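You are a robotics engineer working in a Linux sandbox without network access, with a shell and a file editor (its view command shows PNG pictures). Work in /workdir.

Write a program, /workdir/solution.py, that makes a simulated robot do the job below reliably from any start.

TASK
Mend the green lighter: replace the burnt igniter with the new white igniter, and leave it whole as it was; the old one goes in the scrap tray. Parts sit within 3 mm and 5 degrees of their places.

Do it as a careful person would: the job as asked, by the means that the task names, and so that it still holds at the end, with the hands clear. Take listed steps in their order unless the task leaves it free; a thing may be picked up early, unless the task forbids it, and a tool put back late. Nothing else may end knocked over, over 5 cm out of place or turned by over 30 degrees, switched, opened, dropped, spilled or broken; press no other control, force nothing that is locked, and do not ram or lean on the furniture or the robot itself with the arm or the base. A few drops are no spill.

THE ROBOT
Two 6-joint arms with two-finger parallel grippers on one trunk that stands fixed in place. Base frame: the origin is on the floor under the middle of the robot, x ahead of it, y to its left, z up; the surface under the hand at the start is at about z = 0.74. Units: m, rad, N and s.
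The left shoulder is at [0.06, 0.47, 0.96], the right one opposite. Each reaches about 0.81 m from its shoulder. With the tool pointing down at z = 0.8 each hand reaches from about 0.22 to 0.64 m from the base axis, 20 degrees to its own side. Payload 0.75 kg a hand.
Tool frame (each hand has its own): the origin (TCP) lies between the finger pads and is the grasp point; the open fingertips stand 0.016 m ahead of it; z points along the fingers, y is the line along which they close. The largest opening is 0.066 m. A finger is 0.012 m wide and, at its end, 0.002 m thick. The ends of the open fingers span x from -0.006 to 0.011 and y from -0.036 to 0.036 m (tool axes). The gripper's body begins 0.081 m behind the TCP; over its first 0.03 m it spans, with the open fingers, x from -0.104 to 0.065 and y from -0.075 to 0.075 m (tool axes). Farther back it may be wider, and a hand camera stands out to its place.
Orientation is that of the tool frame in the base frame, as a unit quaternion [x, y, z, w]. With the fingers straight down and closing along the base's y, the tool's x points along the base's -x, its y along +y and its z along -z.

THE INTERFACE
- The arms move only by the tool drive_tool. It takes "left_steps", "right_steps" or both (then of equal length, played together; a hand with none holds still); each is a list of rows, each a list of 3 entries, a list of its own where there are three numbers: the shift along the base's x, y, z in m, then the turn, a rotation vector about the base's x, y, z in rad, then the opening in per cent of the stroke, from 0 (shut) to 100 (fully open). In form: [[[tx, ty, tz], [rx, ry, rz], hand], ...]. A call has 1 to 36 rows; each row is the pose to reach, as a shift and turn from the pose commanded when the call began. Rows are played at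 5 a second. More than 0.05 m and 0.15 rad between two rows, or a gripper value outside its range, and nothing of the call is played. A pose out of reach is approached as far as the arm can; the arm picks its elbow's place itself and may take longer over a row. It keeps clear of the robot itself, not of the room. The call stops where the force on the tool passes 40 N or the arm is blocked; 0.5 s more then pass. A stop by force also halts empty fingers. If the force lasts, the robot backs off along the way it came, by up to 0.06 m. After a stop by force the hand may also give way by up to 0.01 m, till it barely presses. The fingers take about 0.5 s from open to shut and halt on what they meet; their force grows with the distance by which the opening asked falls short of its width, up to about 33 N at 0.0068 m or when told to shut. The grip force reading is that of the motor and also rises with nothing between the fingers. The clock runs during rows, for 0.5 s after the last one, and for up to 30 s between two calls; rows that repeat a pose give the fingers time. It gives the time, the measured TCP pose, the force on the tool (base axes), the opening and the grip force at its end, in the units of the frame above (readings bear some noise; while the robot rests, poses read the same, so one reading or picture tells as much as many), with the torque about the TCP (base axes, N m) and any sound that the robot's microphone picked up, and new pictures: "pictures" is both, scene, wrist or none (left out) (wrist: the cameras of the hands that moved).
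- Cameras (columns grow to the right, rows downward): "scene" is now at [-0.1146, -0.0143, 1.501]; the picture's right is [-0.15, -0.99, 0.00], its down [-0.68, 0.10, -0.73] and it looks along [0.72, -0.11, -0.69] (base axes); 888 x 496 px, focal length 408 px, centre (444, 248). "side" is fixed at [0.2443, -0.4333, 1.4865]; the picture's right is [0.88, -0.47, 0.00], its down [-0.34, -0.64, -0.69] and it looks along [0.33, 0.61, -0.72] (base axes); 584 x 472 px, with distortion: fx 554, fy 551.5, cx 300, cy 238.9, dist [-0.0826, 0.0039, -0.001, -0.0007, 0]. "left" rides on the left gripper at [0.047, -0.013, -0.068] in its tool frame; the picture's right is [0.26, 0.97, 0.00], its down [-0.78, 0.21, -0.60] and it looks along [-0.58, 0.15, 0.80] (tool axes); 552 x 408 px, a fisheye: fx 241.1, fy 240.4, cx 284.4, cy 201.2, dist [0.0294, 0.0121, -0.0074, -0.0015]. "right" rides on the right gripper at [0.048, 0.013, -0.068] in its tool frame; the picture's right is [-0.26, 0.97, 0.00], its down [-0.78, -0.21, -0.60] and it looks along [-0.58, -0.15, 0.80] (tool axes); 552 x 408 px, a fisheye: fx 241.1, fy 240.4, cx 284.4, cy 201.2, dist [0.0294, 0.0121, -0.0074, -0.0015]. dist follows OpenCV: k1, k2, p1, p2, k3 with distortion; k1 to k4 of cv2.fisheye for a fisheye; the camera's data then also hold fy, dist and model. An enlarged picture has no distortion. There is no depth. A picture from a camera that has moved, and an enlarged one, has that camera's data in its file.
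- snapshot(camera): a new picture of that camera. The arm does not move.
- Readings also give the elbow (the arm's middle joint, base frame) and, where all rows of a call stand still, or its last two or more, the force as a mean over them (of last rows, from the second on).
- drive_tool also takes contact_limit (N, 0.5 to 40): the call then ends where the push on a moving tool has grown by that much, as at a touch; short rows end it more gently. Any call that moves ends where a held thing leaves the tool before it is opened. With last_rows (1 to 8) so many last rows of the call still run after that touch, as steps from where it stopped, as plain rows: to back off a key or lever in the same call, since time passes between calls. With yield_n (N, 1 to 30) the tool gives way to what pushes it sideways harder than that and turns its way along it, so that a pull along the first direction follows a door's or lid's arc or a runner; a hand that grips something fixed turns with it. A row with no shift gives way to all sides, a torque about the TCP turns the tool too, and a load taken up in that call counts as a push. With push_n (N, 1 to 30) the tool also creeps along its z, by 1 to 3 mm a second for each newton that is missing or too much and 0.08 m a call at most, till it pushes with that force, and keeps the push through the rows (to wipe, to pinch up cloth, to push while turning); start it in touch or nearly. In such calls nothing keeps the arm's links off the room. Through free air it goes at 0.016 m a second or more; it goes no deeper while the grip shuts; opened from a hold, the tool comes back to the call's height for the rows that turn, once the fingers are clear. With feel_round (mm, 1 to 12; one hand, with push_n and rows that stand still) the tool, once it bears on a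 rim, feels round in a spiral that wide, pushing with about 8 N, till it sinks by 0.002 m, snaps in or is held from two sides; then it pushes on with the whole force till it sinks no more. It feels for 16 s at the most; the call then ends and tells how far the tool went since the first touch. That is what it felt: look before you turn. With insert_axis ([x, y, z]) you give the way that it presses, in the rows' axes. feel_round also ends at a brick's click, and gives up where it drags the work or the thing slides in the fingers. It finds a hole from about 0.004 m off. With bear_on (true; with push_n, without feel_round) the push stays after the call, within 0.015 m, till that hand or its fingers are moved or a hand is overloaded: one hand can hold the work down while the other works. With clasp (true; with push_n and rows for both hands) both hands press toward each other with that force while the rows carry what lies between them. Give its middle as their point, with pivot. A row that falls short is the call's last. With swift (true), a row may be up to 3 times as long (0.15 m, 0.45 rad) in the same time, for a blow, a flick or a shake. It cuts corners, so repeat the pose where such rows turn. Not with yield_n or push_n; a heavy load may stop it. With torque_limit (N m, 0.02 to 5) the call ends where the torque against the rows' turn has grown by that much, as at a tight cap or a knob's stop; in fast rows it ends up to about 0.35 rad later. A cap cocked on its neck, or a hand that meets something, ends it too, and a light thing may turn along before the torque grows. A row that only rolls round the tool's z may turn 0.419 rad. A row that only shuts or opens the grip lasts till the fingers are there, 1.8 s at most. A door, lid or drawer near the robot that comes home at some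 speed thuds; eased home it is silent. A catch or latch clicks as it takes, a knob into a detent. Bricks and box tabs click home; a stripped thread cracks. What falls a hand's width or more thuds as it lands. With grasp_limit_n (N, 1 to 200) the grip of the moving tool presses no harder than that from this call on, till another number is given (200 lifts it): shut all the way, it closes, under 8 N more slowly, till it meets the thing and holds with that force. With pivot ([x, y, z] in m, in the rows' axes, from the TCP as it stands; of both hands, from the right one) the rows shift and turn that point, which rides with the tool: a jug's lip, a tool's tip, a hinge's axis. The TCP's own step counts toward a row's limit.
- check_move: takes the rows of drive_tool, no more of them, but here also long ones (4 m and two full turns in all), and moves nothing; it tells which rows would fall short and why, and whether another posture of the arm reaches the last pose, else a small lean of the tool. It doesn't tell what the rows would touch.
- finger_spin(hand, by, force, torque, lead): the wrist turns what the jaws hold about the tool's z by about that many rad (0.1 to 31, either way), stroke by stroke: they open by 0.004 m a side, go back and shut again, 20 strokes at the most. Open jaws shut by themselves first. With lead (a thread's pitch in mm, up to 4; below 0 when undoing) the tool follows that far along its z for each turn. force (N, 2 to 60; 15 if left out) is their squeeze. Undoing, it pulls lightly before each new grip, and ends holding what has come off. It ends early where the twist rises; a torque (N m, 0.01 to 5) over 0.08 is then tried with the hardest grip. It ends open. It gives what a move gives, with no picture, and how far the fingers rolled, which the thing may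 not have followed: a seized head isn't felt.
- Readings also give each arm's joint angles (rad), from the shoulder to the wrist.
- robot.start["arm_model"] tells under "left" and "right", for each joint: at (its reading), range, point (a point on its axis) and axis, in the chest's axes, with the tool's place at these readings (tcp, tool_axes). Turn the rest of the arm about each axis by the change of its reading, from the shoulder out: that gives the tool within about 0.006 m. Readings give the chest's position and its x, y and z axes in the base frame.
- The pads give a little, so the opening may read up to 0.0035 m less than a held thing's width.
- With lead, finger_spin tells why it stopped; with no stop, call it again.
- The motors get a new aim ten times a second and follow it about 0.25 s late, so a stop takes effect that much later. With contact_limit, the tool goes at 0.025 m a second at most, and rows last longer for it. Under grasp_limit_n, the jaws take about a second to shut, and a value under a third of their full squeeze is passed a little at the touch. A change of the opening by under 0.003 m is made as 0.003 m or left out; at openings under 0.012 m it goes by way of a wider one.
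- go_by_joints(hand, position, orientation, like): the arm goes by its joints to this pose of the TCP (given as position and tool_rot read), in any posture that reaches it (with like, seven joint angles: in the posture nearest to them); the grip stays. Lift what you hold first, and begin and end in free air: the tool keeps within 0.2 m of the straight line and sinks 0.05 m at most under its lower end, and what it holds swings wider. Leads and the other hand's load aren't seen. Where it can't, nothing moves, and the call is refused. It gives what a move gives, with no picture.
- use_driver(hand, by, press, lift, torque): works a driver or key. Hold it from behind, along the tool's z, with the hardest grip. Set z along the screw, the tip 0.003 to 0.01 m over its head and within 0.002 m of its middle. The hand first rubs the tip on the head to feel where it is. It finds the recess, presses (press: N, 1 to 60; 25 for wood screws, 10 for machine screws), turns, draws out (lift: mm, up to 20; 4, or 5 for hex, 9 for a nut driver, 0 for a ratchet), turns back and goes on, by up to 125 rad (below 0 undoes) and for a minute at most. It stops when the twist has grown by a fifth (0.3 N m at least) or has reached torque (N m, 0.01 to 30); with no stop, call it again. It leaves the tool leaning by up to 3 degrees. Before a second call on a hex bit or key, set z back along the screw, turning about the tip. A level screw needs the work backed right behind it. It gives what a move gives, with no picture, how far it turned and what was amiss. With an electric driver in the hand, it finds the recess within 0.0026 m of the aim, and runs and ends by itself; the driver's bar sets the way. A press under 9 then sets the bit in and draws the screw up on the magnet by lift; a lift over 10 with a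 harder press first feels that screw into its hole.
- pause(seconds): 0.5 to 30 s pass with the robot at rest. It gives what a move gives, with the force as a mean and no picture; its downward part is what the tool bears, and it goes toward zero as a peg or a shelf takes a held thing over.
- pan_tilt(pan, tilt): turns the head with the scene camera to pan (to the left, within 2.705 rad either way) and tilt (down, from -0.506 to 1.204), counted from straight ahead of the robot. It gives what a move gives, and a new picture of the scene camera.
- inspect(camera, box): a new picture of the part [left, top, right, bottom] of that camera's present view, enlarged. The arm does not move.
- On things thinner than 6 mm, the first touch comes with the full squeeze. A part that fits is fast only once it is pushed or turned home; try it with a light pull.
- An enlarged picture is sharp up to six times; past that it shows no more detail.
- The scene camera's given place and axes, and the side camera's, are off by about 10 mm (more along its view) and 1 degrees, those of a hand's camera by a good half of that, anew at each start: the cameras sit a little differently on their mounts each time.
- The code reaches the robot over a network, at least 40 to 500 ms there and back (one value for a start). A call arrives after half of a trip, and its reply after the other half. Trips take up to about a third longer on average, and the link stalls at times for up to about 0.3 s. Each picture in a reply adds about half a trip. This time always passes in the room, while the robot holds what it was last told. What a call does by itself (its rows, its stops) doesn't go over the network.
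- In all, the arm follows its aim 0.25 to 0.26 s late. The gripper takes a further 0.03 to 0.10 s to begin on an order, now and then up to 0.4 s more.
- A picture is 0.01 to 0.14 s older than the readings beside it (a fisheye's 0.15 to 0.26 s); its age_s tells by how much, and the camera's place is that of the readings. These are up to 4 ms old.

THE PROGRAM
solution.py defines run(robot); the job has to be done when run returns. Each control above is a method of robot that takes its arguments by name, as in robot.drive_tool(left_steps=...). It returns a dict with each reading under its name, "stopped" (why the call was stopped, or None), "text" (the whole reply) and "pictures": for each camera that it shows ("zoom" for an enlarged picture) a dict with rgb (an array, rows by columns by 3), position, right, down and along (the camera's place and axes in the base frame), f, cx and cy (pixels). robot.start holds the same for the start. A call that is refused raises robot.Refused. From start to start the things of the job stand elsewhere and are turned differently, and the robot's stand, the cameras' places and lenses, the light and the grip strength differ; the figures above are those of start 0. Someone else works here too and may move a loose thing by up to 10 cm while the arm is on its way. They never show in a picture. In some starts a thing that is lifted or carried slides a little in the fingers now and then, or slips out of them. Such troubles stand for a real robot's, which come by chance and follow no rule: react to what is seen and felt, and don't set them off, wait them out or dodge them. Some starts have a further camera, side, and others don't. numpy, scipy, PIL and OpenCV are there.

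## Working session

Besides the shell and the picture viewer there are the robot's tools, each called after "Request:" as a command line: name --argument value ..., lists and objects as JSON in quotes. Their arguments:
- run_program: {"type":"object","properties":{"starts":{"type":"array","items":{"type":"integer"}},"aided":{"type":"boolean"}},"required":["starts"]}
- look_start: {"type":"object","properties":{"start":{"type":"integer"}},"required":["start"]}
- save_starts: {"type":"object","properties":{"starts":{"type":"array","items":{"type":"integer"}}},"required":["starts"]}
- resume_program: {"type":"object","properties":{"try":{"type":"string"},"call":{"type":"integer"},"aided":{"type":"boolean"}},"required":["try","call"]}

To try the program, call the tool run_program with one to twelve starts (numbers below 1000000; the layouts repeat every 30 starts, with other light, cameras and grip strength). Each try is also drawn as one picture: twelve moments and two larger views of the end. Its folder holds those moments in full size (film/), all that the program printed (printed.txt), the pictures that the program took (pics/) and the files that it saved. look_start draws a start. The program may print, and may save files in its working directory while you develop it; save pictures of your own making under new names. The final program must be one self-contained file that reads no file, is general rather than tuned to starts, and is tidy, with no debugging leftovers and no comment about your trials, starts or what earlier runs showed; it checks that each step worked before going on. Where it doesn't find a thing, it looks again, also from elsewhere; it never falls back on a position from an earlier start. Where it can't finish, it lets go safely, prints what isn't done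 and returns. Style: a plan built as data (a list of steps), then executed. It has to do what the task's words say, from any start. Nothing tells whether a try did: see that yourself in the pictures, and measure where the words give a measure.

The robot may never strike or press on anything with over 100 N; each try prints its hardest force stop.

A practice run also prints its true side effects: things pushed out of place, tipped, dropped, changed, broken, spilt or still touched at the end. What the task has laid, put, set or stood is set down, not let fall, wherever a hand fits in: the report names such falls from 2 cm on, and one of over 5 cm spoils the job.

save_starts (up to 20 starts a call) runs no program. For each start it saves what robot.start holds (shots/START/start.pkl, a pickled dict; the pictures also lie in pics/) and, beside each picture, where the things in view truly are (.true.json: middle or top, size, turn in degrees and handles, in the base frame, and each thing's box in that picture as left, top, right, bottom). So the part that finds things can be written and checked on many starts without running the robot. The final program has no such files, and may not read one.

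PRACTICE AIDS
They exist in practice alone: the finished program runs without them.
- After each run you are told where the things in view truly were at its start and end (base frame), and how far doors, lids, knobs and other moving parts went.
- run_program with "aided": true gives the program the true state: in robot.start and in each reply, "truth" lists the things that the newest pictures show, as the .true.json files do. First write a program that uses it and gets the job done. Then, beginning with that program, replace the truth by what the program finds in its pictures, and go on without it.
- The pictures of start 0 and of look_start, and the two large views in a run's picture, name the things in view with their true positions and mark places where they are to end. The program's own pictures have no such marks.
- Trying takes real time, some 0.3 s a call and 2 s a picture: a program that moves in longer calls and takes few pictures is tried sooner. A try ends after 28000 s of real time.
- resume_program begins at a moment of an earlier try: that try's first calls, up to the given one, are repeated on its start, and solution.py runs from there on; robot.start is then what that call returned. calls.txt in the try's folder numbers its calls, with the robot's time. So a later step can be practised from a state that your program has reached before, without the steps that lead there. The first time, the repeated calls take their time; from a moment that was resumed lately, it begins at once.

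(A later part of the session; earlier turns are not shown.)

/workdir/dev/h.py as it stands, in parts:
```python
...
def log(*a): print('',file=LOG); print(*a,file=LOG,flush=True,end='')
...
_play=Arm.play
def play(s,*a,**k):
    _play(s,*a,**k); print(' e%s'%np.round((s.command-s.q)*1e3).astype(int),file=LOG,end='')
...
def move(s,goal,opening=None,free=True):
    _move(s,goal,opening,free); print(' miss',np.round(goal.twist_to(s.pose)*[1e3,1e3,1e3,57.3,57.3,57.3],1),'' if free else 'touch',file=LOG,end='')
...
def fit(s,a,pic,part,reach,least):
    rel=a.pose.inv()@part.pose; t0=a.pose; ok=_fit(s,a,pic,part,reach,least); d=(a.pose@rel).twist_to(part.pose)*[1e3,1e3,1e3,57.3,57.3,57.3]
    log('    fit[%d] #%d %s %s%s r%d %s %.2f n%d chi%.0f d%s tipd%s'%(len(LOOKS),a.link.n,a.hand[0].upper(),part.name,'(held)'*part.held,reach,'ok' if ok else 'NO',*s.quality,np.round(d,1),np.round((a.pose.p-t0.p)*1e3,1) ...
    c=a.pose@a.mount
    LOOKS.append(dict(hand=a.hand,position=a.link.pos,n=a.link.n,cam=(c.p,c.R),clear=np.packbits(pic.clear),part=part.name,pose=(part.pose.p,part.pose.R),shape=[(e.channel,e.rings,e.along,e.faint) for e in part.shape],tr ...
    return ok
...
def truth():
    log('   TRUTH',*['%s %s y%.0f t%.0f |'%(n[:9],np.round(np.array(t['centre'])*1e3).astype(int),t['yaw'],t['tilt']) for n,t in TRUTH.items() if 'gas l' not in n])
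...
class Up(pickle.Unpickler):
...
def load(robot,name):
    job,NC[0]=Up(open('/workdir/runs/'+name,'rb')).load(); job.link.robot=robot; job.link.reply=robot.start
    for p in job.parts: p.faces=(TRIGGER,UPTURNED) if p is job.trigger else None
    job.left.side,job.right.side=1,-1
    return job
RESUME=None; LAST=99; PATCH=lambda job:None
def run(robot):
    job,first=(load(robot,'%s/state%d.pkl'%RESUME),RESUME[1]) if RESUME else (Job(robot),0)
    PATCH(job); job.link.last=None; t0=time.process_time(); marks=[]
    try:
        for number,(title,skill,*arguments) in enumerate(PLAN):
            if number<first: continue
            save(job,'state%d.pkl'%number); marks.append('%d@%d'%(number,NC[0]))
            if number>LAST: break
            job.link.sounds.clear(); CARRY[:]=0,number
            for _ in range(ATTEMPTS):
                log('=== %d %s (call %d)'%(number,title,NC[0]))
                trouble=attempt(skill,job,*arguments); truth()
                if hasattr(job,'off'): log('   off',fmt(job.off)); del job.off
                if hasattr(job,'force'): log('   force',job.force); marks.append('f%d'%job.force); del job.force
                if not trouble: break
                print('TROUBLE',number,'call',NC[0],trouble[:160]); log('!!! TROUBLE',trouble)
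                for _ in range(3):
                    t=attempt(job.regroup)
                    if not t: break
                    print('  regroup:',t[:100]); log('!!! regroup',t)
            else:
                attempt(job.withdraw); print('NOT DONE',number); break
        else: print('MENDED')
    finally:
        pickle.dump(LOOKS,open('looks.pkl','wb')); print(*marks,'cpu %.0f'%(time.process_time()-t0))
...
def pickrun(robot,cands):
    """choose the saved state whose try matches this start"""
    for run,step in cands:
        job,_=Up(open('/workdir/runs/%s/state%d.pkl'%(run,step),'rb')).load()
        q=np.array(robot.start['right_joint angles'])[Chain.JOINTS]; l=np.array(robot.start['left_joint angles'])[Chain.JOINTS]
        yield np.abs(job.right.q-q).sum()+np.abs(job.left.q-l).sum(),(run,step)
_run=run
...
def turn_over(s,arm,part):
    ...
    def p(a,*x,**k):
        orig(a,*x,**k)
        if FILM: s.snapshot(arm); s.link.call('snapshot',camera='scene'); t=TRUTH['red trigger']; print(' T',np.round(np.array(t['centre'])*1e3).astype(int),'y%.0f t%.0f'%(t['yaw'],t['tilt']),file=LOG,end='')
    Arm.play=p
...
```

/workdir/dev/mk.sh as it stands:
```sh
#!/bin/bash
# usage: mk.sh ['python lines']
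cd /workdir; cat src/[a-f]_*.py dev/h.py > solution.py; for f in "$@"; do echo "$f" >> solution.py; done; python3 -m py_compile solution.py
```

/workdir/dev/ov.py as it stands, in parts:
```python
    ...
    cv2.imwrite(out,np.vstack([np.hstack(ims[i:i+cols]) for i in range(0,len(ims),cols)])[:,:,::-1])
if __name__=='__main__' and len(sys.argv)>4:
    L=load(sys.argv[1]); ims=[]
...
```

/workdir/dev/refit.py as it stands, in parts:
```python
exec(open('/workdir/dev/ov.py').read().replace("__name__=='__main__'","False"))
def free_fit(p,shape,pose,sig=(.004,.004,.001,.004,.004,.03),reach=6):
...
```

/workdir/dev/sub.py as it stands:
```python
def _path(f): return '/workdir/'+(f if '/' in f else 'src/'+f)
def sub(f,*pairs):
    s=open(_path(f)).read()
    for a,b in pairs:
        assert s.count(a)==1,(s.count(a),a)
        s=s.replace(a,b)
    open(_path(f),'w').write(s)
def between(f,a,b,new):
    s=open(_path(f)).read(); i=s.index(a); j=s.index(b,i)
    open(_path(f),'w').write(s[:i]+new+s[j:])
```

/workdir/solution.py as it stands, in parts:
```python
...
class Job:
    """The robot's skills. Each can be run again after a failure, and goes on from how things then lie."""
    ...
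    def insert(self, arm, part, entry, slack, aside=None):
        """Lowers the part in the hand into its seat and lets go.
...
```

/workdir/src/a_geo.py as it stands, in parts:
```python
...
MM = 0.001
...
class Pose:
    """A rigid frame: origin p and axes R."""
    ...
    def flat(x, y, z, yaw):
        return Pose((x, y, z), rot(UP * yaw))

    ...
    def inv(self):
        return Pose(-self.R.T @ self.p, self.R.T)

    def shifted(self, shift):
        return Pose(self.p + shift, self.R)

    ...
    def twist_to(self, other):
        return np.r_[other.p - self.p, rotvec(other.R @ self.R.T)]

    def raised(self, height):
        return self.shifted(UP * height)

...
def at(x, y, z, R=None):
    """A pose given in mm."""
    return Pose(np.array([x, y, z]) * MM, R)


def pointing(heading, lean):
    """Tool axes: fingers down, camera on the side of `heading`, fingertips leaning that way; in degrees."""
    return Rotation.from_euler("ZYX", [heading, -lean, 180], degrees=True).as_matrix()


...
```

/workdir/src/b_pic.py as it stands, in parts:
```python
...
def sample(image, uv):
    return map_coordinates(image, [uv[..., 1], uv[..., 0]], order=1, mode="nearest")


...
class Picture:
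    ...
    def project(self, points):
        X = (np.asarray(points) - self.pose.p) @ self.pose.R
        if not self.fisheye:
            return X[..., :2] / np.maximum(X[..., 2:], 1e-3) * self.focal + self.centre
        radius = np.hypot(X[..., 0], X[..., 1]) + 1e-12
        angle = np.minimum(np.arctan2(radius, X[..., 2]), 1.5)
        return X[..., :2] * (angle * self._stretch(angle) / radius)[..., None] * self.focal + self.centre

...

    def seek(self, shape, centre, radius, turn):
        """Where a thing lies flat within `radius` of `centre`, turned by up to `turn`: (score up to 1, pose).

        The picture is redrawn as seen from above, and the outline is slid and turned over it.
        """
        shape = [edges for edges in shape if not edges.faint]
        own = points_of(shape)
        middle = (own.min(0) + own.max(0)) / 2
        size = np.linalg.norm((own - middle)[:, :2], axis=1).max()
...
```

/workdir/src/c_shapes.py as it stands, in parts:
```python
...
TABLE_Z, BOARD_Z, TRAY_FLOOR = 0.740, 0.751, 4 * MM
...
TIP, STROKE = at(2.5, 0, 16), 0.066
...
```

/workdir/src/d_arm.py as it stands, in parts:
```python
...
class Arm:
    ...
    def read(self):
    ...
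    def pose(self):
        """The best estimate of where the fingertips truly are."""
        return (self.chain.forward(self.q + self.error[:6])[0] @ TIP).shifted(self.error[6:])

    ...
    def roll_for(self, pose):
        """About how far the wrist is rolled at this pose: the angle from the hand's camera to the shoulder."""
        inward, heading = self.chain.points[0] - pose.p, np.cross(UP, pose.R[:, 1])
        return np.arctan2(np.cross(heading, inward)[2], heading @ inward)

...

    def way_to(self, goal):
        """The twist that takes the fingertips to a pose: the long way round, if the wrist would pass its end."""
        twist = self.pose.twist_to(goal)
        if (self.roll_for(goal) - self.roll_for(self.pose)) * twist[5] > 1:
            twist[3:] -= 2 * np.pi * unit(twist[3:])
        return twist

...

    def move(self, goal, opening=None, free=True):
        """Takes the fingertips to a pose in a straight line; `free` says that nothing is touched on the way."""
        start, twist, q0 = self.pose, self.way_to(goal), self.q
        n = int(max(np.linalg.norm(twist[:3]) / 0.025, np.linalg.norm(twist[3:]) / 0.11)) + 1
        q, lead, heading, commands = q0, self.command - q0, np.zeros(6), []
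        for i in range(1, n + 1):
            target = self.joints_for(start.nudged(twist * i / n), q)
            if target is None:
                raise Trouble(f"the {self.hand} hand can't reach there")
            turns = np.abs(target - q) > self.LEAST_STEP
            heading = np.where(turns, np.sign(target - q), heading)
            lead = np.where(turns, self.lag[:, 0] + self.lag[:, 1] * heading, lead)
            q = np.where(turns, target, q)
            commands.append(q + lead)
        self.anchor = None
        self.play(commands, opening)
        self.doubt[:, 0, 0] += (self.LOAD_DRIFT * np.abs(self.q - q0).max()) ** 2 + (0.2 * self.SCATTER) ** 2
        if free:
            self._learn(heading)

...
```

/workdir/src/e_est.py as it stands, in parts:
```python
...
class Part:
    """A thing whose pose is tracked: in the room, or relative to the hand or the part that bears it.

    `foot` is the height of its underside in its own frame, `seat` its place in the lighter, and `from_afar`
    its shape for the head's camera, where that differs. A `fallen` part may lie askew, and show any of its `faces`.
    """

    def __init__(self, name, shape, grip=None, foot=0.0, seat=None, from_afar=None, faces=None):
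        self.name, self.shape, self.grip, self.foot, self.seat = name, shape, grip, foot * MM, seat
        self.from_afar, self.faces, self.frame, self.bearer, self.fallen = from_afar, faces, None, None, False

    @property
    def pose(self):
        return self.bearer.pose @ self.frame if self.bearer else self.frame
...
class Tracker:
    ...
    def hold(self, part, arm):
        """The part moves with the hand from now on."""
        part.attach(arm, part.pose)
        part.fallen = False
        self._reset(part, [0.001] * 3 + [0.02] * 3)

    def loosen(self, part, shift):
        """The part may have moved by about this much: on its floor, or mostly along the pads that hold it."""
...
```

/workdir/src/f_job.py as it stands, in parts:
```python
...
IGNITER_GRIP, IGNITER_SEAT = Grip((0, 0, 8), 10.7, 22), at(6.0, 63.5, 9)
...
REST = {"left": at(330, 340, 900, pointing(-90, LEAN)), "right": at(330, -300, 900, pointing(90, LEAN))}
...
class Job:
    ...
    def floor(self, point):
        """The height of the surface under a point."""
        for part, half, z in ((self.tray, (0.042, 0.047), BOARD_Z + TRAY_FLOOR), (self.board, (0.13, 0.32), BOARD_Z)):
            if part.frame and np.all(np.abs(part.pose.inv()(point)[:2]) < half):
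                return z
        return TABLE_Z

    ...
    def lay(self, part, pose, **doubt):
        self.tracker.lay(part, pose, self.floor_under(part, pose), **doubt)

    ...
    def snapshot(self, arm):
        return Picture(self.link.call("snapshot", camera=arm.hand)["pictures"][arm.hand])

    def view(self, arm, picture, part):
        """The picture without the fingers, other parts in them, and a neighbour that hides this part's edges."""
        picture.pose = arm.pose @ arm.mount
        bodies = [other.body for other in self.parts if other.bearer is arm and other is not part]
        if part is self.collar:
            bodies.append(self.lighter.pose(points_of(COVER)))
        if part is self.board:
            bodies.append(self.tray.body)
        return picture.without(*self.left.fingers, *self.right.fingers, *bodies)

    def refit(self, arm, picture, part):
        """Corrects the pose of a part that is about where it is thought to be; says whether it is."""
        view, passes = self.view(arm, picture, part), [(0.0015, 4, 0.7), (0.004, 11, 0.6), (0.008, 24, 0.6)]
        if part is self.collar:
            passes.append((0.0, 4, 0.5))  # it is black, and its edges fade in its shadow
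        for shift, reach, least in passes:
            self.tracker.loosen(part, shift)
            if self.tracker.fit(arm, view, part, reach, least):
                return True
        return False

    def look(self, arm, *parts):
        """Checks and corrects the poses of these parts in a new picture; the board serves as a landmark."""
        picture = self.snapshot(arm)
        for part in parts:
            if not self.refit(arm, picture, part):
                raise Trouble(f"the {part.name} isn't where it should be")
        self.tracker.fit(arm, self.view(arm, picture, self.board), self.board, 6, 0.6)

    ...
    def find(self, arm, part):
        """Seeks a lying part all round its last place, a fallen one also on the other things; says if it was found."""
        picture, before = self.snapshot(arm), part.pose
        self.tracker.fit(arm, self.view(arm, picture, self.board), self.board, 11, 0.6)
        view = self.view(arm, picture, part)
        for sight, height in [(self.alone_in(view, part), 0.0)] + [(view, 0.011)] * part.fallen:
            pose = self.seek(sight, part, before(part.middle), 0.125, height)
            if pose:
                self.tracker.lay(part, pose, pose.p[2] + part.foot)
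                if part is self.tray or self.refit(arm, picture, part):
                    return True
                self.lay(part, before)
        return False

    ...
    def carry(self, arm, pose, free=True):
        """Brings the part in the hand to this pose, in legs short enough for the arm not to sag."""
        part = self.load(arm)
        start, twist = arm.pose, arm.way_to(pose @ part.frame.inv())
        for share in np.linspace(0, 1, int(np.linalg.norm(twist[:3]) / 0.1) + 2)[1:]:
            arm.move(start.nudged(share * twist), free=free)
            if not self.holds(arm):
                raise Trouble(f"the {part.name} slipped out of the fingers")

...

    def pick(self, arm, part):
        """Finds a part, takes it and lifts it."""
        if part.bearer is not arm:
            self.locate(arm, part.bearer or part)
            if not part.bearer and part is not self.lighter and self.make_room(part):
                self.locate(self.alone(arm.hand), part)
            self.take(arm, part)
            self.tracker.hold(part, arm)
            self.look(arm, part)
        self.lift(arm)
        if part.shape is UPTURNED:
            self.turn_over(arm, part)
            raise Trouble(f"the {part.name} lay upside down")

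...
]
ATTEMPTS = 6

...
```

```bash
cd /workdir && for f in runs/0[5-9]*/printed.txt; do d=$(dirname $f); if ! grep -q "^SLIP={(\|drops(s" $d/solution.py 2>/dev/null || true; then grep -E "TROUBLE.*(left the tool|slipped)" $f | sed -E "s|^|$(basename $d) |" | cut -c1-110; fi; done; ls -d runs/0[5-9]* | wc -l; grep -l MENDED runs/0[5-9]*/printed.txt | wc -l
```

```text
054_start7 TROUBLE 3 call 181 a move was stopped: stopped in row 2 (left hand): the held thing left the tool; 
059_start11 TROUBLE 1 call 31 a move was stopped: stopped in row 3 (left hand): the held thing left the tool; 
060_start17 TROUBLE 1 call 52 a move was stopped: stopped in row 2 (left hand): the held thing left the tool; 
065_start33 TROUBLE 11 call 425 a move was stopped: stopped in row 3 (left hand): the held thing left the tool
068_start38 TROUBLE 8 call 245 a move was stopped: stopped in row 11 (right hand): the held thing left the too
070_start40 TROUBLE 3 call 126 a move was stopped: stopped in row 2 (left hand): the held thing left the tool;
070_start40 TROUBLE 4 call 149 a move was stopped: stopped in row 6 (left hand): the held thing left the tool;
070_start40 TROUBLE 9 call 319 a move was stopped: stopped in row 5 (left hand): the held thing left the tool;
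076_start47 TROUBLE 3 call 126 a move was stopped: stopped in row 2 (right hand): the held thing left the tool
076_start62 TROUBLE 1 call 27 a move was stopped: stopped in row 3 (left hand): the held thing left the tool; 
076_start62 TROUBLE 3 call 141 a move was stopped: stopped in row 2 (right hand): the held thing left the tool
076_start63 TROUBLE 3 call 111 a move was stopped: stopped in row 5 (right hand): the held thing left the tool
076_start64 TROUBLE 1 call 40 a move was stopped: stopped in row 5 (left hand): the held thing left the tool; 
076_start64 TROUBLE 1 call 59 a move was stopped: stopped in row 1 (left hand): the held thing left the tool; 
077_start69 TROUBLE 1 call 28 a move was stopped: stopped in row 4 (left hand): the held thing left the tool; 
077_start69 TROUBLE 9 call 322 a move was stopped: stopped in row 4 (left hand): the held thing left the tool;
077_start69 TROUBLE 9 call 344 a move was stopped: stopped in row 2 (left hand): the held thing left the tool;
082_start74 TROUBLE 3 call 117 a move was stopped: stopped in row 2 (right hand): the held thing left the tool
083_start79 TROUBLE 4 call 124 a move was stopped: stopped in row 5 (left hand): the held thing left the tool;
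084_start96 TROUBLE 8 call 238 a move was stopped: stopped in row 1 (right hand): the held thing left the tool
090_start96 TROUBLE 8 call 314 a move was stopped: stopped in row 5 (right hand): the held thing left the tool
096_start100 TROUBLE 3 call 137 a move was stopped: stopped in row 3 (right hand): the held thing left the too
098_start122 TROUBLE 1 call 27 a move was stopped: stopped in row 2 (left hand): the held thing left the tool;
125
69
```

```bash
cd /workdir && for r in 121 122 123 124 125; do grep -v "board r" runs/098_start$r/log.txt | awk '/seek burnt/{if(s)print s; s=$4" "$5$6$7" :"; n=0; next} /fit.*burnt igniter r/{ if(s){ s=s" "$7$8; n++}; next} /^  #/{if(s)print s; s=""}' ; done | awk '{printf "%s | ", $0; if (NR%2==0) print ""}' | cut -c1-200
```

```text
0.82 [478.2-114.6755.0][0.0 : ok0.92 | 0.92 [473.8-131.0755.0][0.0 : ok0.99 | 
0.89 [402.7-39.5740.0][-0.0 : ok0.80 | 0.91 [402.7-39.1740.0][-0.0 : ok1.00 | 
0.91 [402.2-38.5740.0][-0.0 : ok1.00 | 0.92 [402.2-39.1740.0][-0.0 : ok1.00 | 
0.92 [402.1-38.5740.0][-0.0 : ok1.00 | 0.90 [402.0-38.3740.0][-0.0 : ok1.00 | 
0.59 [419.275.9740.0][0.0 : NO0.20 NO0.15 NO0.48 | 0.72 [380.060.7751.0][0.0 : NO0.54 NO0.54 NO0.55 | 
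0.59 [419.294.3740.0][0.0 : NO0.16 NO0.16 NO0.17 | 0.78 [382.96.3751.0][0.0 : ok0.77 | 
0.54 [418.785.4740.0][0.0 : NO0.25 NO0.22 NO0.22 | 0.69 [380.067.0751.0][0.0 : NO0.61 NO0.47 NO0.48 | 
0.57 [419.289.7740.0][0.0 : NO0.18 NO0.08 NO0.04 | 0.78 [382.95.7751.0][0.0 : ok0.83 | 
0.56 [419.386.5740.0][0.0 : NO0.35 NO0.36 NO0.21 | 0.73 [383.35.7751.0][0.0 : NO0.64 NO0.60 ok0.66 | 
0.90 [371.6-303.0740.0][0.0 : ok0.95 | 0.81 [397.6-53.5740.0][0.0 : ok0.92 | 
0.92 [397.3-51.4740.0][0.0 : ok1.00 | 0.92 [397.4-51.2740.0][0.0 : ok1.00 | 
0.92 [397.2-51.4740.0][0.0 : ok1.00 | 0.92 [397.2-50.9740.0][0.0 : ok1.00 | 
0.93 [397.2-51.6740.0][0.0 : ok1.00 | 0.88 [440.7-57.1751.0][0.0 : ok0.89 | 
0.89 [436.5-56.3751.0][0.0 : ok0.82 | 0.84 [405.5-84.5740.0][0.0 : ok1.00 | 
0.77 [399.6-73.8740.0][0.0 : ok0.95 | 0.87 [399.6-71.2740.0][0.0 : ok0.86 | 
0.87 [399.6-71.5740.0][0.0 : ok0.90 | 0.86 [399.7-71.5740.0][0.0 : ok0.83 | 
0.81 [412.8-70.7740.0][0.0 : ok0.86 | 0.78 [413.0-70.8740.0][0.0 : ok0.87 | 
0.76 [412.7-70.7740.0][0.0 : ok0.78 | 0.62 [423.032.6740.0][0.0 : NO0.58 NO0.00 NO0.71 | 
0.77 [362.246.2751.0][0.0 : NO0.48 NO0.44 NO0.42 | 0.66 [421.9-68.9740.0][-0.0 : NO0.31 NO0.28 NO0.42 | 
0.66 [418.7-69.7751.0][-0.0 : NO0.23 NO0.24 NO0.22 | 0.59 [419.5-28.9751.0][-0.0 : NO0.23 NO0.01 NO0.16 | 
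0.68 [339.0-122.6751.0][0.0 : NO0.63 ok0.70 | 0.65 [442.4-140.0755.0][-0.0 : NO0.54 ok0.71 | 
0.76 [507.4-85.3755.0][0.0 : NO0.45 NO0.39 NO0.34 | 0.79 [342.8-24.8751.0][0.0 : NO0.49 NO0.41 NO0.49 | 
0.76 [505.6-85.4755.0][0.0 : NO0.41 NO0.41 NO0.44 | 0.75 [502.4-90.2766.0][0.0 : NO0.36 NO0.40 NO0.43 | 
0.73 [512.8-86.2755.0][0.0 : NO0.41 NO0.37 NO0.38 | 0.72 [506.4-87.8766.0][0.0 : NO0.41 NO0.39 NO0.38 | 
0.76 [468.1-83.0755.0][0.0 : NO0.45 NO0.38 NO0.22 | 0.74 [467.3-89.4766.0][0.0 : NO0.45 NO0.18 NO0.39 | 
0.74 [498.2-89.0755.0][-0.0 : | 0.77 [447.7-103.9755.0][0.0 : NO0.45 NO0.54 NO0.43 | 
0.77 [451.2-155.0766.0][-0.0 : NO0.39 NO0.39 ok0.63 | 0.75 [467.5-83.7755.0][0.0 : NO0.41 NO0.41 NO0.44 | 
0.75 [468.3-90.1766.0][0.0 : NO0.38 NO0.40 NO0.43 | 0.76 [510.7-84.2755.0][0.0 : NO0.46 NO0.46 ok0.75 | 
0.74 [445.1-104.8751.0][0.0 : NO0.62 NO0.57 NO0.29 | 0.73 [452.3-107.2766.0][0.0 : NO0.38 NO0.38 NO0.54 | 
0.74 [448.1-105.7755.0][0.0 : NO0.41 NO0.44 NO0.46 | 0.73 [451.3-107.3766.0][0.0 : NO0.15 NO0.34 NO0.40 | 
0.76 [466.4-178.2751.0][0.0 : NO0.39 NO0.39 NO0.40 | 0.75 [467.2-173.4762.0][0.0 : NO0.24 NO0.46 NO0.47 | 
0.72 [449.2-102.5755.0][0.0 : NO0.52 NO0.53 NO0.48 | 0.70 [450.5-107.3766.0][0.0 : NO0.52 NO0.48 NO0.51 | 
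0.76 [497.6-180.8751.0][0.0 : | 0.77 [532.2-128.2751.0][0.0 : NO0.43 NO0.72 NO0.77 | 
0.75 [530.6-137.0766.0][0.0 : NO0.37 NO0.37 NO0.77 | 0.78 [508.8-83.1755.0][0.0 : NO0.58 NO0.52 NO0.39 | 
0.77 [506.4-89.5766.0][0.0 : NO0.50 NO0.50 NO0.49 | 0.77 [506.4-84.7755.0][0.0 : NO0.38 NO0.43 NO0.44 | 
0.76 [504.0-88.7766.0][0.0 : NO0.37 NO0.36 NO0.39 | 0.79 [449.5-105.0755.0][0.0 : NO0.49 NO0.43 NO0.36 | 
0.78 [451.1-113.0766.0][0.0 : NO0.50 NO0.29 NO0.33 | 0.82 [410.6-98.2740.0][0.0 : ok0.87 | 
0.79 [410.6-98.4740.0][0.0 : ok0.89 | 0.77 [410.7-98.3740.0][0.0 : ok0.84 | 
0.80 [410.6-98.2740.0][0.0 : ok0.90 | 0.62 [493.0-94.8755.0][-0.0 : NO0.41 NO0.32 NO0.21 | 
0.92 [369.5-73.9751.0][0.0 : ok0.98 | 0.81 [409.1-86.5740.0][0.0 : ok0.91 | 
0.79 [409.0-86.4740.0][0.0 : ok0.91 | 0.81 [409.0-86.8740.0][0.0 : ok0.89 | 
0.82 [408.9-86.7740.0][0.0 : ok0.90 | 0.53 [418.9-76.5740.0][-0.0 : NO0.28 NO0.24 NO0.19 | 
0.81 [357.7-61.8751.0][0.0 : ok0.76 | 0.60 [418.8-67.0740.0][-0.0 : NO0.09 NO0.37 NO0.20 | 
0.85 [357.2-62.6751.0][0.0 : ok0.82 | 0.56 [418.7-82.2740.0][-0.0 : NO0.39 NO0.38 NO0.79 | 
0.86 [357.8-63.2751.0][0.0 : ok0.76 | 0.57 [419.0-84.1740.0][-0.0 : NO0.40 NO0.38 NO0.31 | 
0.84 [358.1-63.5751.0][0.0 : ok0.77 | 0.57 [419.1-90.8740.0][-0.0 : NO0.37 NO0.23 NO0.25 | 
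0.84 [358.2-64.6751.0][0.0 : ok0.83 | 0.57 [419.3-92.6740.0][-0.0 : NO0.34 NO0.22 NO0.21 | 
0.86 [358.3-64.8751.0][0.0 : ok0.84 | 
```

```bash
cd /workdir && cat > /tmp/q.py <<'EOF'
import glob,re,collections,numpy as np
Q=collections.defaultdict(list)
for f in sorted(glob.glob('runs/0[6-9]*/log.txt')):
    cur=None
    for l in open(f):
        m=re.match(r'\s+seek ([a-z ]+) (\d\.\d+) \[',l)
        if m: cur=m.group(1); continue
        if l.startswith('  #'): cur=None
        m=re.match(r'\s+fit\[(\d+)\] #\d+ . ([a-z ]+) r(\d+) ok (\d\.\d+)',l)
        if m and cur==m.group(2): Q[cur].append((float(m.group(4)),f[5:-8]+':'+m.group(1)+'r'+m.group(3))); cur=None
for k,v in Q.items():
    v.sort(); print(k,len(v),np.percentile([a for a,_ in v],[5,25,50]).round(2),' '.join('%.2f %s'%a for a in v[:16] if a[0]<0.8))
EOF
python3 /tmp/q.py
```

```text
lighter 805 [0.99 0.99 0.99] 0.67 098_start126:163r24 0.74 098_start126:97r4
cover 134 [0.84 0.97 0.99] 0.60 098_start126:183r24 0.70 061_start16:44r11 0.72 061_start16:49r4 0.77 098_start126:131r4 0.79 098_start123:57r4
trigger 148 [0.62 0.81 0.93] 0.60 068_start38:172r24 0.60 097_start107:206r11 0.60 097_start109:111r24 0.60 097_start109:98r11 0.61 097_start107:191r24 0.62 068_start38:131r11 0.62 097_start107:164r24 0.62 097_start109:104r11 0.62 097_start109:76r11 0.66 097_start120:154r11 0.67 097_start109:89r11 0.68 097_start106:99r11 0.69 068_start38:151r11 0.70 065_start33:121r11 0.70 097_start120:119r11 0.70 097_start120:137r11
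burnt igniter 55 [0.71 0.82 0.9 ] 0.63 098_start124:222r24 0.66 098_start122:170r24 0.70 098_start124:181r11 0.71 060_start17:132r24 0.71 098_start124:187r11 0.75 098_start124:236r24 0.76 098_start125:237r4 0.76 098_start125:253r4 0.77 098_start122:135r4 0.77 098_start125:261r4 0.78 098_start124:141r4
new igniter 91 [0.72 0.94 0.94] 0.66 098_start121:206r11 0.67 098_start121:182r11 0.68 098_start124:334r11 0.70 098_start121:191r11 0.70 098_start124:323r4 0.73 077_start69:99r4 0.79 098_start121:212r11
collar 74 [0.68 0.83 0.9 ] 0.62 065_start32:199r11 0.63 065_start32:245r11 0.63 065_start32:264r11 0.65 064_start12:16r11 0.69 065_start32:221r11 0.70 070_start44:161r11 0.71 064_start12:3r4 0.71 065_start32:181r4 0.72 084_start97:162r4 0.77 071_start44:3r4 0.78 070_start44:183r4 0.78 082_start76:160r4 0.79 065_start30:154r4
```

```bash
cd /workdir && cat > /tmp/e.py <<'EOF'
exec(open('/workdir/dev/sub.py').read())
between('d_arm.py','    def way_to(self, goal):','    def play(','')
sub('d_arm.py',
('''    def move(self, goal, opening=None, free=True):
        """Takes the fingertips to a pose in a straight line; `free` says that nothing is touched on the way."""
        start, twist, q0 = self.pose, self.way_to(goal), self.q
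''','''    def move(self, goal, opening=None, free=True):
        """Takes the fingertips to a pose; `free` says that nothing is touched on the way."""
        self.unroll(goal)
        self._line(goal, opening, free)

    def unroll(self, goal):
        """Where the wrist would pass its end on the way to a pose, it first rolls to its middle, pointing down."""
        start = self.pose
        if (self.roll_for(goal) - self.roll_for(start)) * start.twist_to(goal)[5] > 1:
            x, y, _ = self.chain.points[0] - start.p
            self._line(Pose(start.p, pointing(np.degrees(np.arctan2(y, x)), 0)).raised(0.01), None, True)

    def _line(self, goal, opening, free):
        start, twist, q0 = self.pose, self.pose.twist_to(goal), self.q
'''))
sub('b_pic.py',
('''    def seek(self, shape, centre, radius, turn):''','''    def patch(self, channel, centre, radius):
        """The points of the level plane through `centre` at which a bold colour is seen, within about `radius`."""
        steps = np.arange(-radius, radius, MM)
        grid = centre + np.stack(np.meshgrid(steps, steps, [0.0]), -1).reshape(-1, 3)
        uv = self.project(grid)
        return grid[sample(self.bold[channel], uv) * sample(self.clear, uv) > 5]

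    def seek(self, shape, centre, radius, turn):'''))
sub('e_est.py',
('''A `fallen` part may lie askew, and show any of its `faces`.
    """''','''A `fallen` part may lie askew, and show any of its `faces`;
    it is `missed` once a try to take it up has failed.
    """'''),
('''        self.from_afar, self.faces, self.frame, self.bearer, self.fallen = from_afar, faces, None, None, False
''','''        self.from_afar, self.faces, self.frame, self.bearer = from_afar, faces, None, None
        self.fallen = self.missed = False
'''),
('''        part.fallen = False
''','''        part.fallen = part.missed = False
'''))
sub('f_job.py',
('''    def refit(self, arm, picture, part):''','''    def refit(self, arm, picture, part, least=0.0):'''),
('''        if part is self.collar:
            passes.append((0.0, 4, 0.5))  # it is black, and its edges fade in its shadow
        for shift, reach, least in passes:
            self.tracker.loosen(part, shift)
            if self.tracker.fit(arm, view, part, reach, least):''','''        if part in (self.collar, self.burnt):
            passes.append((0.0, 4, 0.5))  # they are dark, and their edges fade in their shadows
        for shift, reach, share in passes:
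            self.tracker.loosen(part, shift)
            if self.tracker.fit(arm, view, part, reach, max(share, least)):'''),
('''        view = self.view(arm, picture, part)
        for sight, height''','''        view = self.view(arm, picture, part)
        least = 0.75 if part.fallen and part.grip is IGNITER_GRIP else 0.0  # much else looks a little like an igniter
        for sight, height'''),
('''self.refit(arm, picture, part):
                    return True
                self.lay(part, before)''','''self.refit(arm, picture, part, least):
                    return True
                self.lay(part, before)'''),
('''        start, twist = arm.pose, arm.way_to(pose @ part.frame.inv())
''','''        arm.unroll(pose @ part.frame.inv())
        start, twist = arm.pose, arm.pose.twist_to(pose @ part.frame.inv())
'''),
('''    def pick(self, arm, part):
        """Finds a part, takes it and lifts it."""
        if part.bearer is not arm:
''','''    def topple(self, arm, part):
        """Sweeps the fingertips across a small part that may stand or lean, just above where it would lie flat."""
        points, axes = part.body, REST[arm.hand].R
        for height in (160, 90) if part is self.trigger else ():
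            centre = np.r_[np.median(points, 0)[:2], BOARD_Z + 0.008]
            arm.move(at(0, arm.side * 35, height, axes).shifted(centre), STROKE)
            red = self.view(arm, self.snapshot(arm), part).patch("red", centre, 0.75 * height * MM)
            points = red if len(red) > 200 else points
        centre = np.r_[np.median(points, 0)[:2], self.floor(np.median(points, 0)) + 0.0215]
        way = np.r_[np.linalg.eigh(np.cov(points[:, :2].T))[1][:, 0], 0]
        way *= np.sign(way @ (REST[arm.hand].p - centre))
        back, front = np.percentile((points - centre) @ way, (2, 98))
        for along, height in ((back - 0.015, 0.035), (back - 0.015, 0), (front, 0), (front, 0.035)):
            arm.move(Pose(centre + along * way, axes).raised(height), 0.01, free=False)
        self.lay(part, Pose(centre + front * way - part.middle))

    def pick(self, arm, part):
        """Finds a part, takes it and lifts it."""
        if part.bearer is not arm:
            if part.missed and part in (self.trigger, self.burnt, self.new):
                self.topple(arm, part)
            part.missed = part.fallen
'''),
('ATTEMPTS = 6','ATTEMPTS = 8'))
sub('dev/h.py',("    for p in job.parts: p.faces=","    for p in job.parts: p.missed=getattr(p,'missed',False); p.grip=IGNITER_GRIP if 'igniter' in p.name else p.grip; p.faces="))
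EOF
python3 /tmp/e.py; awk 'length>120' src/*.py; grep -n way_to src/*.py dev/h.py; ls runs/097_start106/*.pkl runs/097_start107/*.pkl runs/097_start109/*.pkl runs/097_start120/*.pkl | tr '\n' ' '
```

```text
runs/097_start106/looks.pkl runs/097_start106/state0.pkl runs/097_start106/state1.pkl runs/097_start106/state2.pkl runs/097_start106/state3.pkl runs/097_start106/state4.pkl runs/097_start106/state5.pkl runs/097_start106/state50.pkl runs/097_start106/state51.pkl runs/097_start106/state52.pkl runs/097_start106/state6.pkl runs/097_start107/looks.pkl runs/097_start107/state0.pkl runs/097_start107/state1.pkl runs/097_start107/state2.pkl runs/097_start107/state3.pkl runs/097_start107/state4.pkl runs/097_start107/state5.pkl runs/097_start107/state50.pkl runs/097_start107/state51.pkl runs/097_start107/state52.pkl runs/097_start107/state53.pkl runs/097_start107/state54.pkl runs/097_start107/state55.pkl runs/097_start107/state6.pkl runs/097_start109/looks.pkl runs/097_start109/state0.pkl runs/097_start109/state1.pkl runs/097_start109/state2.pkl runs/097_start109/state3.pkl runs/097_start109/state4.pkl runs/097_start109/state5.pkl runs/097_start109/state50.pkl runs/097_start109/state6.pkl runs/097_start120/looks.pkl runs/097_start120/state0.pkl runs/097_start120/state1.pkl runs/097_start120/state2.pkl runs/097_start120/state3.pkl runs/097_start120/state4.pkl runs/097_start120/state5.pkl runs/097_start120/state50.pkl runs/097_start120/state51.pkl runs/097_start120/state52.pkl runs/097_start120/state53.pkl runs/097_start120/state6.pkl 
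```

```bash
cd /workdir && cat > /tmp/e.py <<'EOF'
exec(open('/workdir/dev/sub.py').read())
sub('dev/h.py',("(load(robot,'%s/state%d.pkl'%RESUME),RESUME[1])","(load(robot,'%s/state%d.pkl'%RESUME[:2]),RESUME[-1])"),
("    for run,step in cands:\n        job,_=Up(open('/workdir/runs/%s/state%d.pkl'%(run,step),'rb')).load()","    for cand in cands:\n        job,_=Up(open('/workdir/runs/%s/state%d.pkl'%cand[:2],'rb')).load()"),
("np.abs(job.left.q-l).sum(),(run,step)","np.abs(job.left.q-l).sum(),cand"))
EOF
python3 /tmp/e.py; cat >> dev/h.py <<'EOF'
_topple=Job.topple
def topple(s,arm,part):
    log('### topple',part.name); _topple(s,arm,part); s.link.call('snapshot',camera='scene'); s.snapshot(arm); truth()
    t=[v for k,v in TRUTH.items() if {'new':'white'}.get(part.name.split()[0],part.name.split()[0]) in k][0]; print('  toppled',np.round(np.array(t['centre'])*1e3).astype(int),'y%.0f t%.0f'%(t['yaw'],t['tilt']))
Job.topple=topple
EOF
bash dev/mk.sh "LAST=5" "RESUME=[('097_start106',52,5),('097_start107',55,5),('097_start109',50,5),('097_start120',53,5)]"; cd /tmp/w && python3 - <<'EOF'
import sys; sys.path.insert(0,'/workdir')
import solution as s, numpy as np, json, cv2, glob
# offline check of the patch on a stored picture
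import pickle
sys.argv=['x']; g={'__name__':'x'}; exec(open('/workdir/dev/ov.py').read(),g)
for run,call in (('097_start106',223),('097_start107',342),('097_start109',161),('097_start120',257)):
    L=g['load'](run); l=[l for l in L if l['n']>call][0]; p=g['pic'](l); c=np.array(l['truth']['red trigger']['centre'])
    pts=p.patch('red',np.r_[c[:2]+0.03,0.759],0.12); print(run,len(pts),np.median(pts,0),c,np.linalg.eigh(np.cov(pts[:,:2].T))[1][:,0],np.ptp(pts,axis=0))
EOF
```

```text
097_start106 838 [ 0.408 -0.144  0.759] [ 0.409 -0.141  0.763] [ 0.6024 -0.7982] [0.035 0.037 0.   ]
097_start107 653 [ 0.367 -0.039  0.759] [ 0.373 -0.033  0.756] [ 0.5011 -0.8654] [0.041 0.031 0.   ]
097_start109 862 [ 0.415 -0.218  0.759] [ 0.421 -0.216  0.757] [-0.823  0.568] [0.035 0.042 0.   ]
097_start120 885 [ 0.361 -0.029  0.759] [ 0.369 -0.03   0.753] [-0.7252  0.6885] [0.036 0.044 0.   ]
```

Request:
resume_program --try "097_start109" --call 161 --aided true

```text
start 109: the program ran to its end; ended at 311 s after 90 calls; force stops 0; side effects: gl shell was pushed out of place; picture: runs/099_start109/film.png
truly, at the start (base frame, m): white igniter middle [0.485, 0.284, 0.757], turned -90.0 degrees; red trigger middle [0.575, 0.171, 0.764], turned -90.0 degrees; green case cover middle [0.572, 0.202, 0.771], turned -90.0 degrees; nose collar middle [0.565, 0.116, 0.764], turned 88.0 degrees; scrap tray top [0.485, -0.135, 0.755], turned -90.0 degrees; green lighter middle [0.572, 0.146, 0.76], turned -90.0 degrees; gas lighter board middle [0.555, 0.12, 0.745], turned -90.0 degrees; scrap tray middle [0.485, -0.135, 0.762], turned -90.0 degrees
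truly, at the end (base frame, m): gas tank middle [0.362, 0.066, 0.752], turned -92.0 degrees; white igniter middle [0.485, 0.285, 0.757], turned -90.0 degrees; red trigger middle [0.378, -0.216, 0.747], turned -90.0 degrees; green case cover middle [0.378, 0.212, 0.746], turned -89.0 degrees; nose collar middle [0.354, -0.167, 0.752], turned -6.0 degrees; burnt igniter middle [0.372, 0.021, 0.755], turned -92.0 degrees; scrap tray top [0.485, -0.135, 0.755], turned -90.0 degrees; scrap tray middle [0.485, -0.135, 0.762], turned -90.0 degrees; green lighter middle [0.364, -0.042, 0.749], turned -92.0 degrees; gas lighter board middle [0.555, 0.12, 0.745], turned -90.0 degrees
resumed ('097_start109', 50, 5)
TROUBLE 5 call 167 the trigger isn't where it should be
  toppled [413 -206 756] y-170 t152
TROUBLE 5 call 188 the trigger isn't where it should be
  toppled [395 -186 747] y129 t180
TROUBLE 5 call 227 the trigger lay upside down
5@161 6@251 cpu 14
```

Request:
resume_program --try "097_start106" --call 223 --aided true

```text
start 106: the program ran to its end; ended at 402 s after 108 calls; force stops 0; side effects: gl shell was pushed out of place; picture: runs/100_start106/film.png
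truly, at the start (base frame, m): white igniter middle [0.485, 0.284, 0.757], turned -90.0 degrees; red trigger middle [0.575, 0.171, 0.764], turned -90.0 degrees; green case cover middle [0.572, 0.202, 0.771], turned -90.0 degrees; nose collar middle [0.565, 0.116, 0.764], turned 88.0 degrees; scrap tray top [0.485, -0.135, 0.755], turned -90.0 degrees; scrap tray middle [0.485, -0.135, 0.762], turned -90.0 degrees; gas lighter board middle [0.555, 0.12, 0.745], turned -90.0 degrees; green lighter middle [0.572, 0.146, 0.76], turned -90.0 degrees
truly, at the end (base frame, m): gas tank middle [0.368, 0.069, 0.752], turned -93.0 degrees; white igniter middle [0.485, 0.285, 0.757], turned -90.0 degrees; red trigger middle [0.374, -0.226, 0.747], turned -90.0 degrees; green case cover middle [0.374, 0.204, 0.746], turned -90.0 degrees; nose collar middle [0.351, -0.158, 0.752], turned 0.0 degrees; burnt igniter middle [0.378, 0.024, 0.755], turned -93.0 degrees; scrap tray top [0.474, -0.142, 0.755], turned -89.0 degrees; scrap tray middle [0.474, -0.142, 0.762], turned -89.0 degrees; green lighter middle [0.368, -0.04, 0.749], turned -93.0 degrees; gas lighter board middle [0.555, 0.12, 0.745], turned -90.0 degrees
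resumed ('097_start106', 52, 5)
TROUBLE 5 call 231 the trigger isn't where it should be
  toppled [375 -164 756] y-169 t156
TROUBLE 5 call 258 the trigger isn't where it should be
TROUBLE 5 call 292 the trigger lay upside down
TROUBLE 5 call 297 the trigger isn't where it should be
  toppled [345 -235 747] y89 t0
5@223 6@331 cpu 20
```

Request:
resume_program --try "097_start120" --call 257 --aided true

```text
start 120: the program ran to its end; ended at 726 s after 348 calls; force stops 0; side effects: gl shell was pushed out of place; picture: runs/101_start120/film.png
truly, at the start (base frame, m): white igniter middle [0.485, 0.284, 0.757], turned -90.0 degrees; red trigger middle [0.575, 0.171, 0.764], turned -90.0 degrees; green case cover middle [0.572, 0.202, 0.771], turned -90.0 degrees; nose collar middle [0.565, 0.116, 0.764], turned 88.0 degrees; scrap tray top [0.485, -0.135, 0.755], turned -90.0 degrees; scrap tray middle [0.485, -0.135, 0.762], turned -90.0 degrees; green lighter middle [0.572, 0.146, 0.76], turned -90.0 degrees; gas lighter board middle [0.555, 0.12, 0.745], turned -90.0 degrees
truly, at the end (base frame, m): gas tank middle [0.266, -0.018, 0.752], turned -69.0 degrees; white igniter middle [0.485, 0.285, 0.757], turned -90.0 degrees; red trigger middle [0.314, -0.1, 0.754], turned -66.0 degrees; green case cover middle [0.374, 0.213, 0.746], turned -89.0 degrees; nose collar middle [0.345, -0.214, 0.752], turned -158.0 degrees; burnt igniter middle [0.294, -0.055, 0.755], turned -69.0 degrees; scrap tray top [0.488, -0.133, 0.755], turned -92.0 degrees; scrap tray middle [0.488, -0.133, 0.762], turned -92.0 degrees; green lighter middle [0.312, -0.116, 0.749], turned -69.0 degrees; gas lighter board middle [0.555, 0.12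, 0.745], turned -90.0 degrees
resumed ('097_start120', 53, 5)
TROUBLE 5 call 267 the trigger isn't where it should be
  toppled [402 -39 754] y-82 t23
TROUBLE 5 call 328 the trigger isn't between the jaws
  toppled [388 -44 754] y-73 t24
TROUBLE 5 call 381 the trigger isn't between the jaws
  toppled [376 -50 754] y-67 t25
TROUBLE 5 call 422 the trigger isn't between the jaws
  toppled [370 -60 754] y-64 t25
TROUBLE 5 call 469 the trigger isn't between the jaws
  toppled [366 -78 754] y-59 t25
TROUBLE 5 call 512 the trigger isn't between the jaws
  toppled [376 -84 754] y-61 t23
TROUBLE 5 call 560 the trigger isn't between the jaws
  toppled [350 -78 755] y-76 t23
TROUBLE 5 call 601 the trigger isn't between the jaws
NOT DONE 5
5@257 cpu 64
```

Request:
resume_program --try "097_start107" --call 342 --aided true

```text
start 107: the program ran to its end; ended at 662 s after 145 calls; force stops 0; side effects: gl shell was pushed out of place; picture: runs/102_start107/film.png
truly, at the start (base frame, m): white igniter middle [0.485, 0.285, 0.757], turned -90.0 degrees; red trigger middle [0.574, 0.172, 0.764], turned -90.0 degrees; green case cover middle [0.572, 0.202, 0.771], turned -90.0 degrees; nose collar middle [0.565, 0.116, 0.764], turned 88.0 degrees; scrap tray top [0.485, -0.135, 0.755], turned -90.0 degrees; scrap tray middle [0.485, -0.135, 0.762], turned -90.0 degrees; green lighter middle [0.572, 0.146, 0.76], turned -90.0 degrees; gas lighter board middle [0.555, 0.12, 0.745], turned -90.0 degrees
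truly, at the end (base frame, m): gas tank middle [0.325, -0.008, 0.759], turned -98.0 degrees; white igniter middle [0.485, 0.285, 0.757], turned -90.0 degrees; red trigger middle [0.374, -0.227, 0.747], turned -90.0 degrees; green case cover middle [0.369, 0.208, 0.746], turned -90.0 degrees; nose collar middle [0.336, -0.196, 0.752], turned 2.0 degrees; burnt igniter middle [0.269, 0.013, 0.746], turned -57.0 degrees; scrap tray top [0.485, -0.135, 0.755], turned -90.0 degrees; scrap tray middle [0.485, -0.135, 0.762], turned -90.0 degrees; green lighter middle [0.337, -0.105, 0.749], turned -88.0 degrees; gas lighter board middle [0.555, 0.12, 0.745], turned -90.0 degrees
resumed ('097_start107', 55, 5)
TROUBLE 5 call 360 the trigger isn't where it should be
  toppled [386 -46 756] y-144 t90
TROUBLE 5 call 388 the trigger isn't where it should be
  toppled [398 -54 756] y-137 t90
TROUBLE 5 call 430 the trigger isn't between the jaws
  toppled [391 -50 754] y-75 t24
5@342 6@487 cpu 84
```

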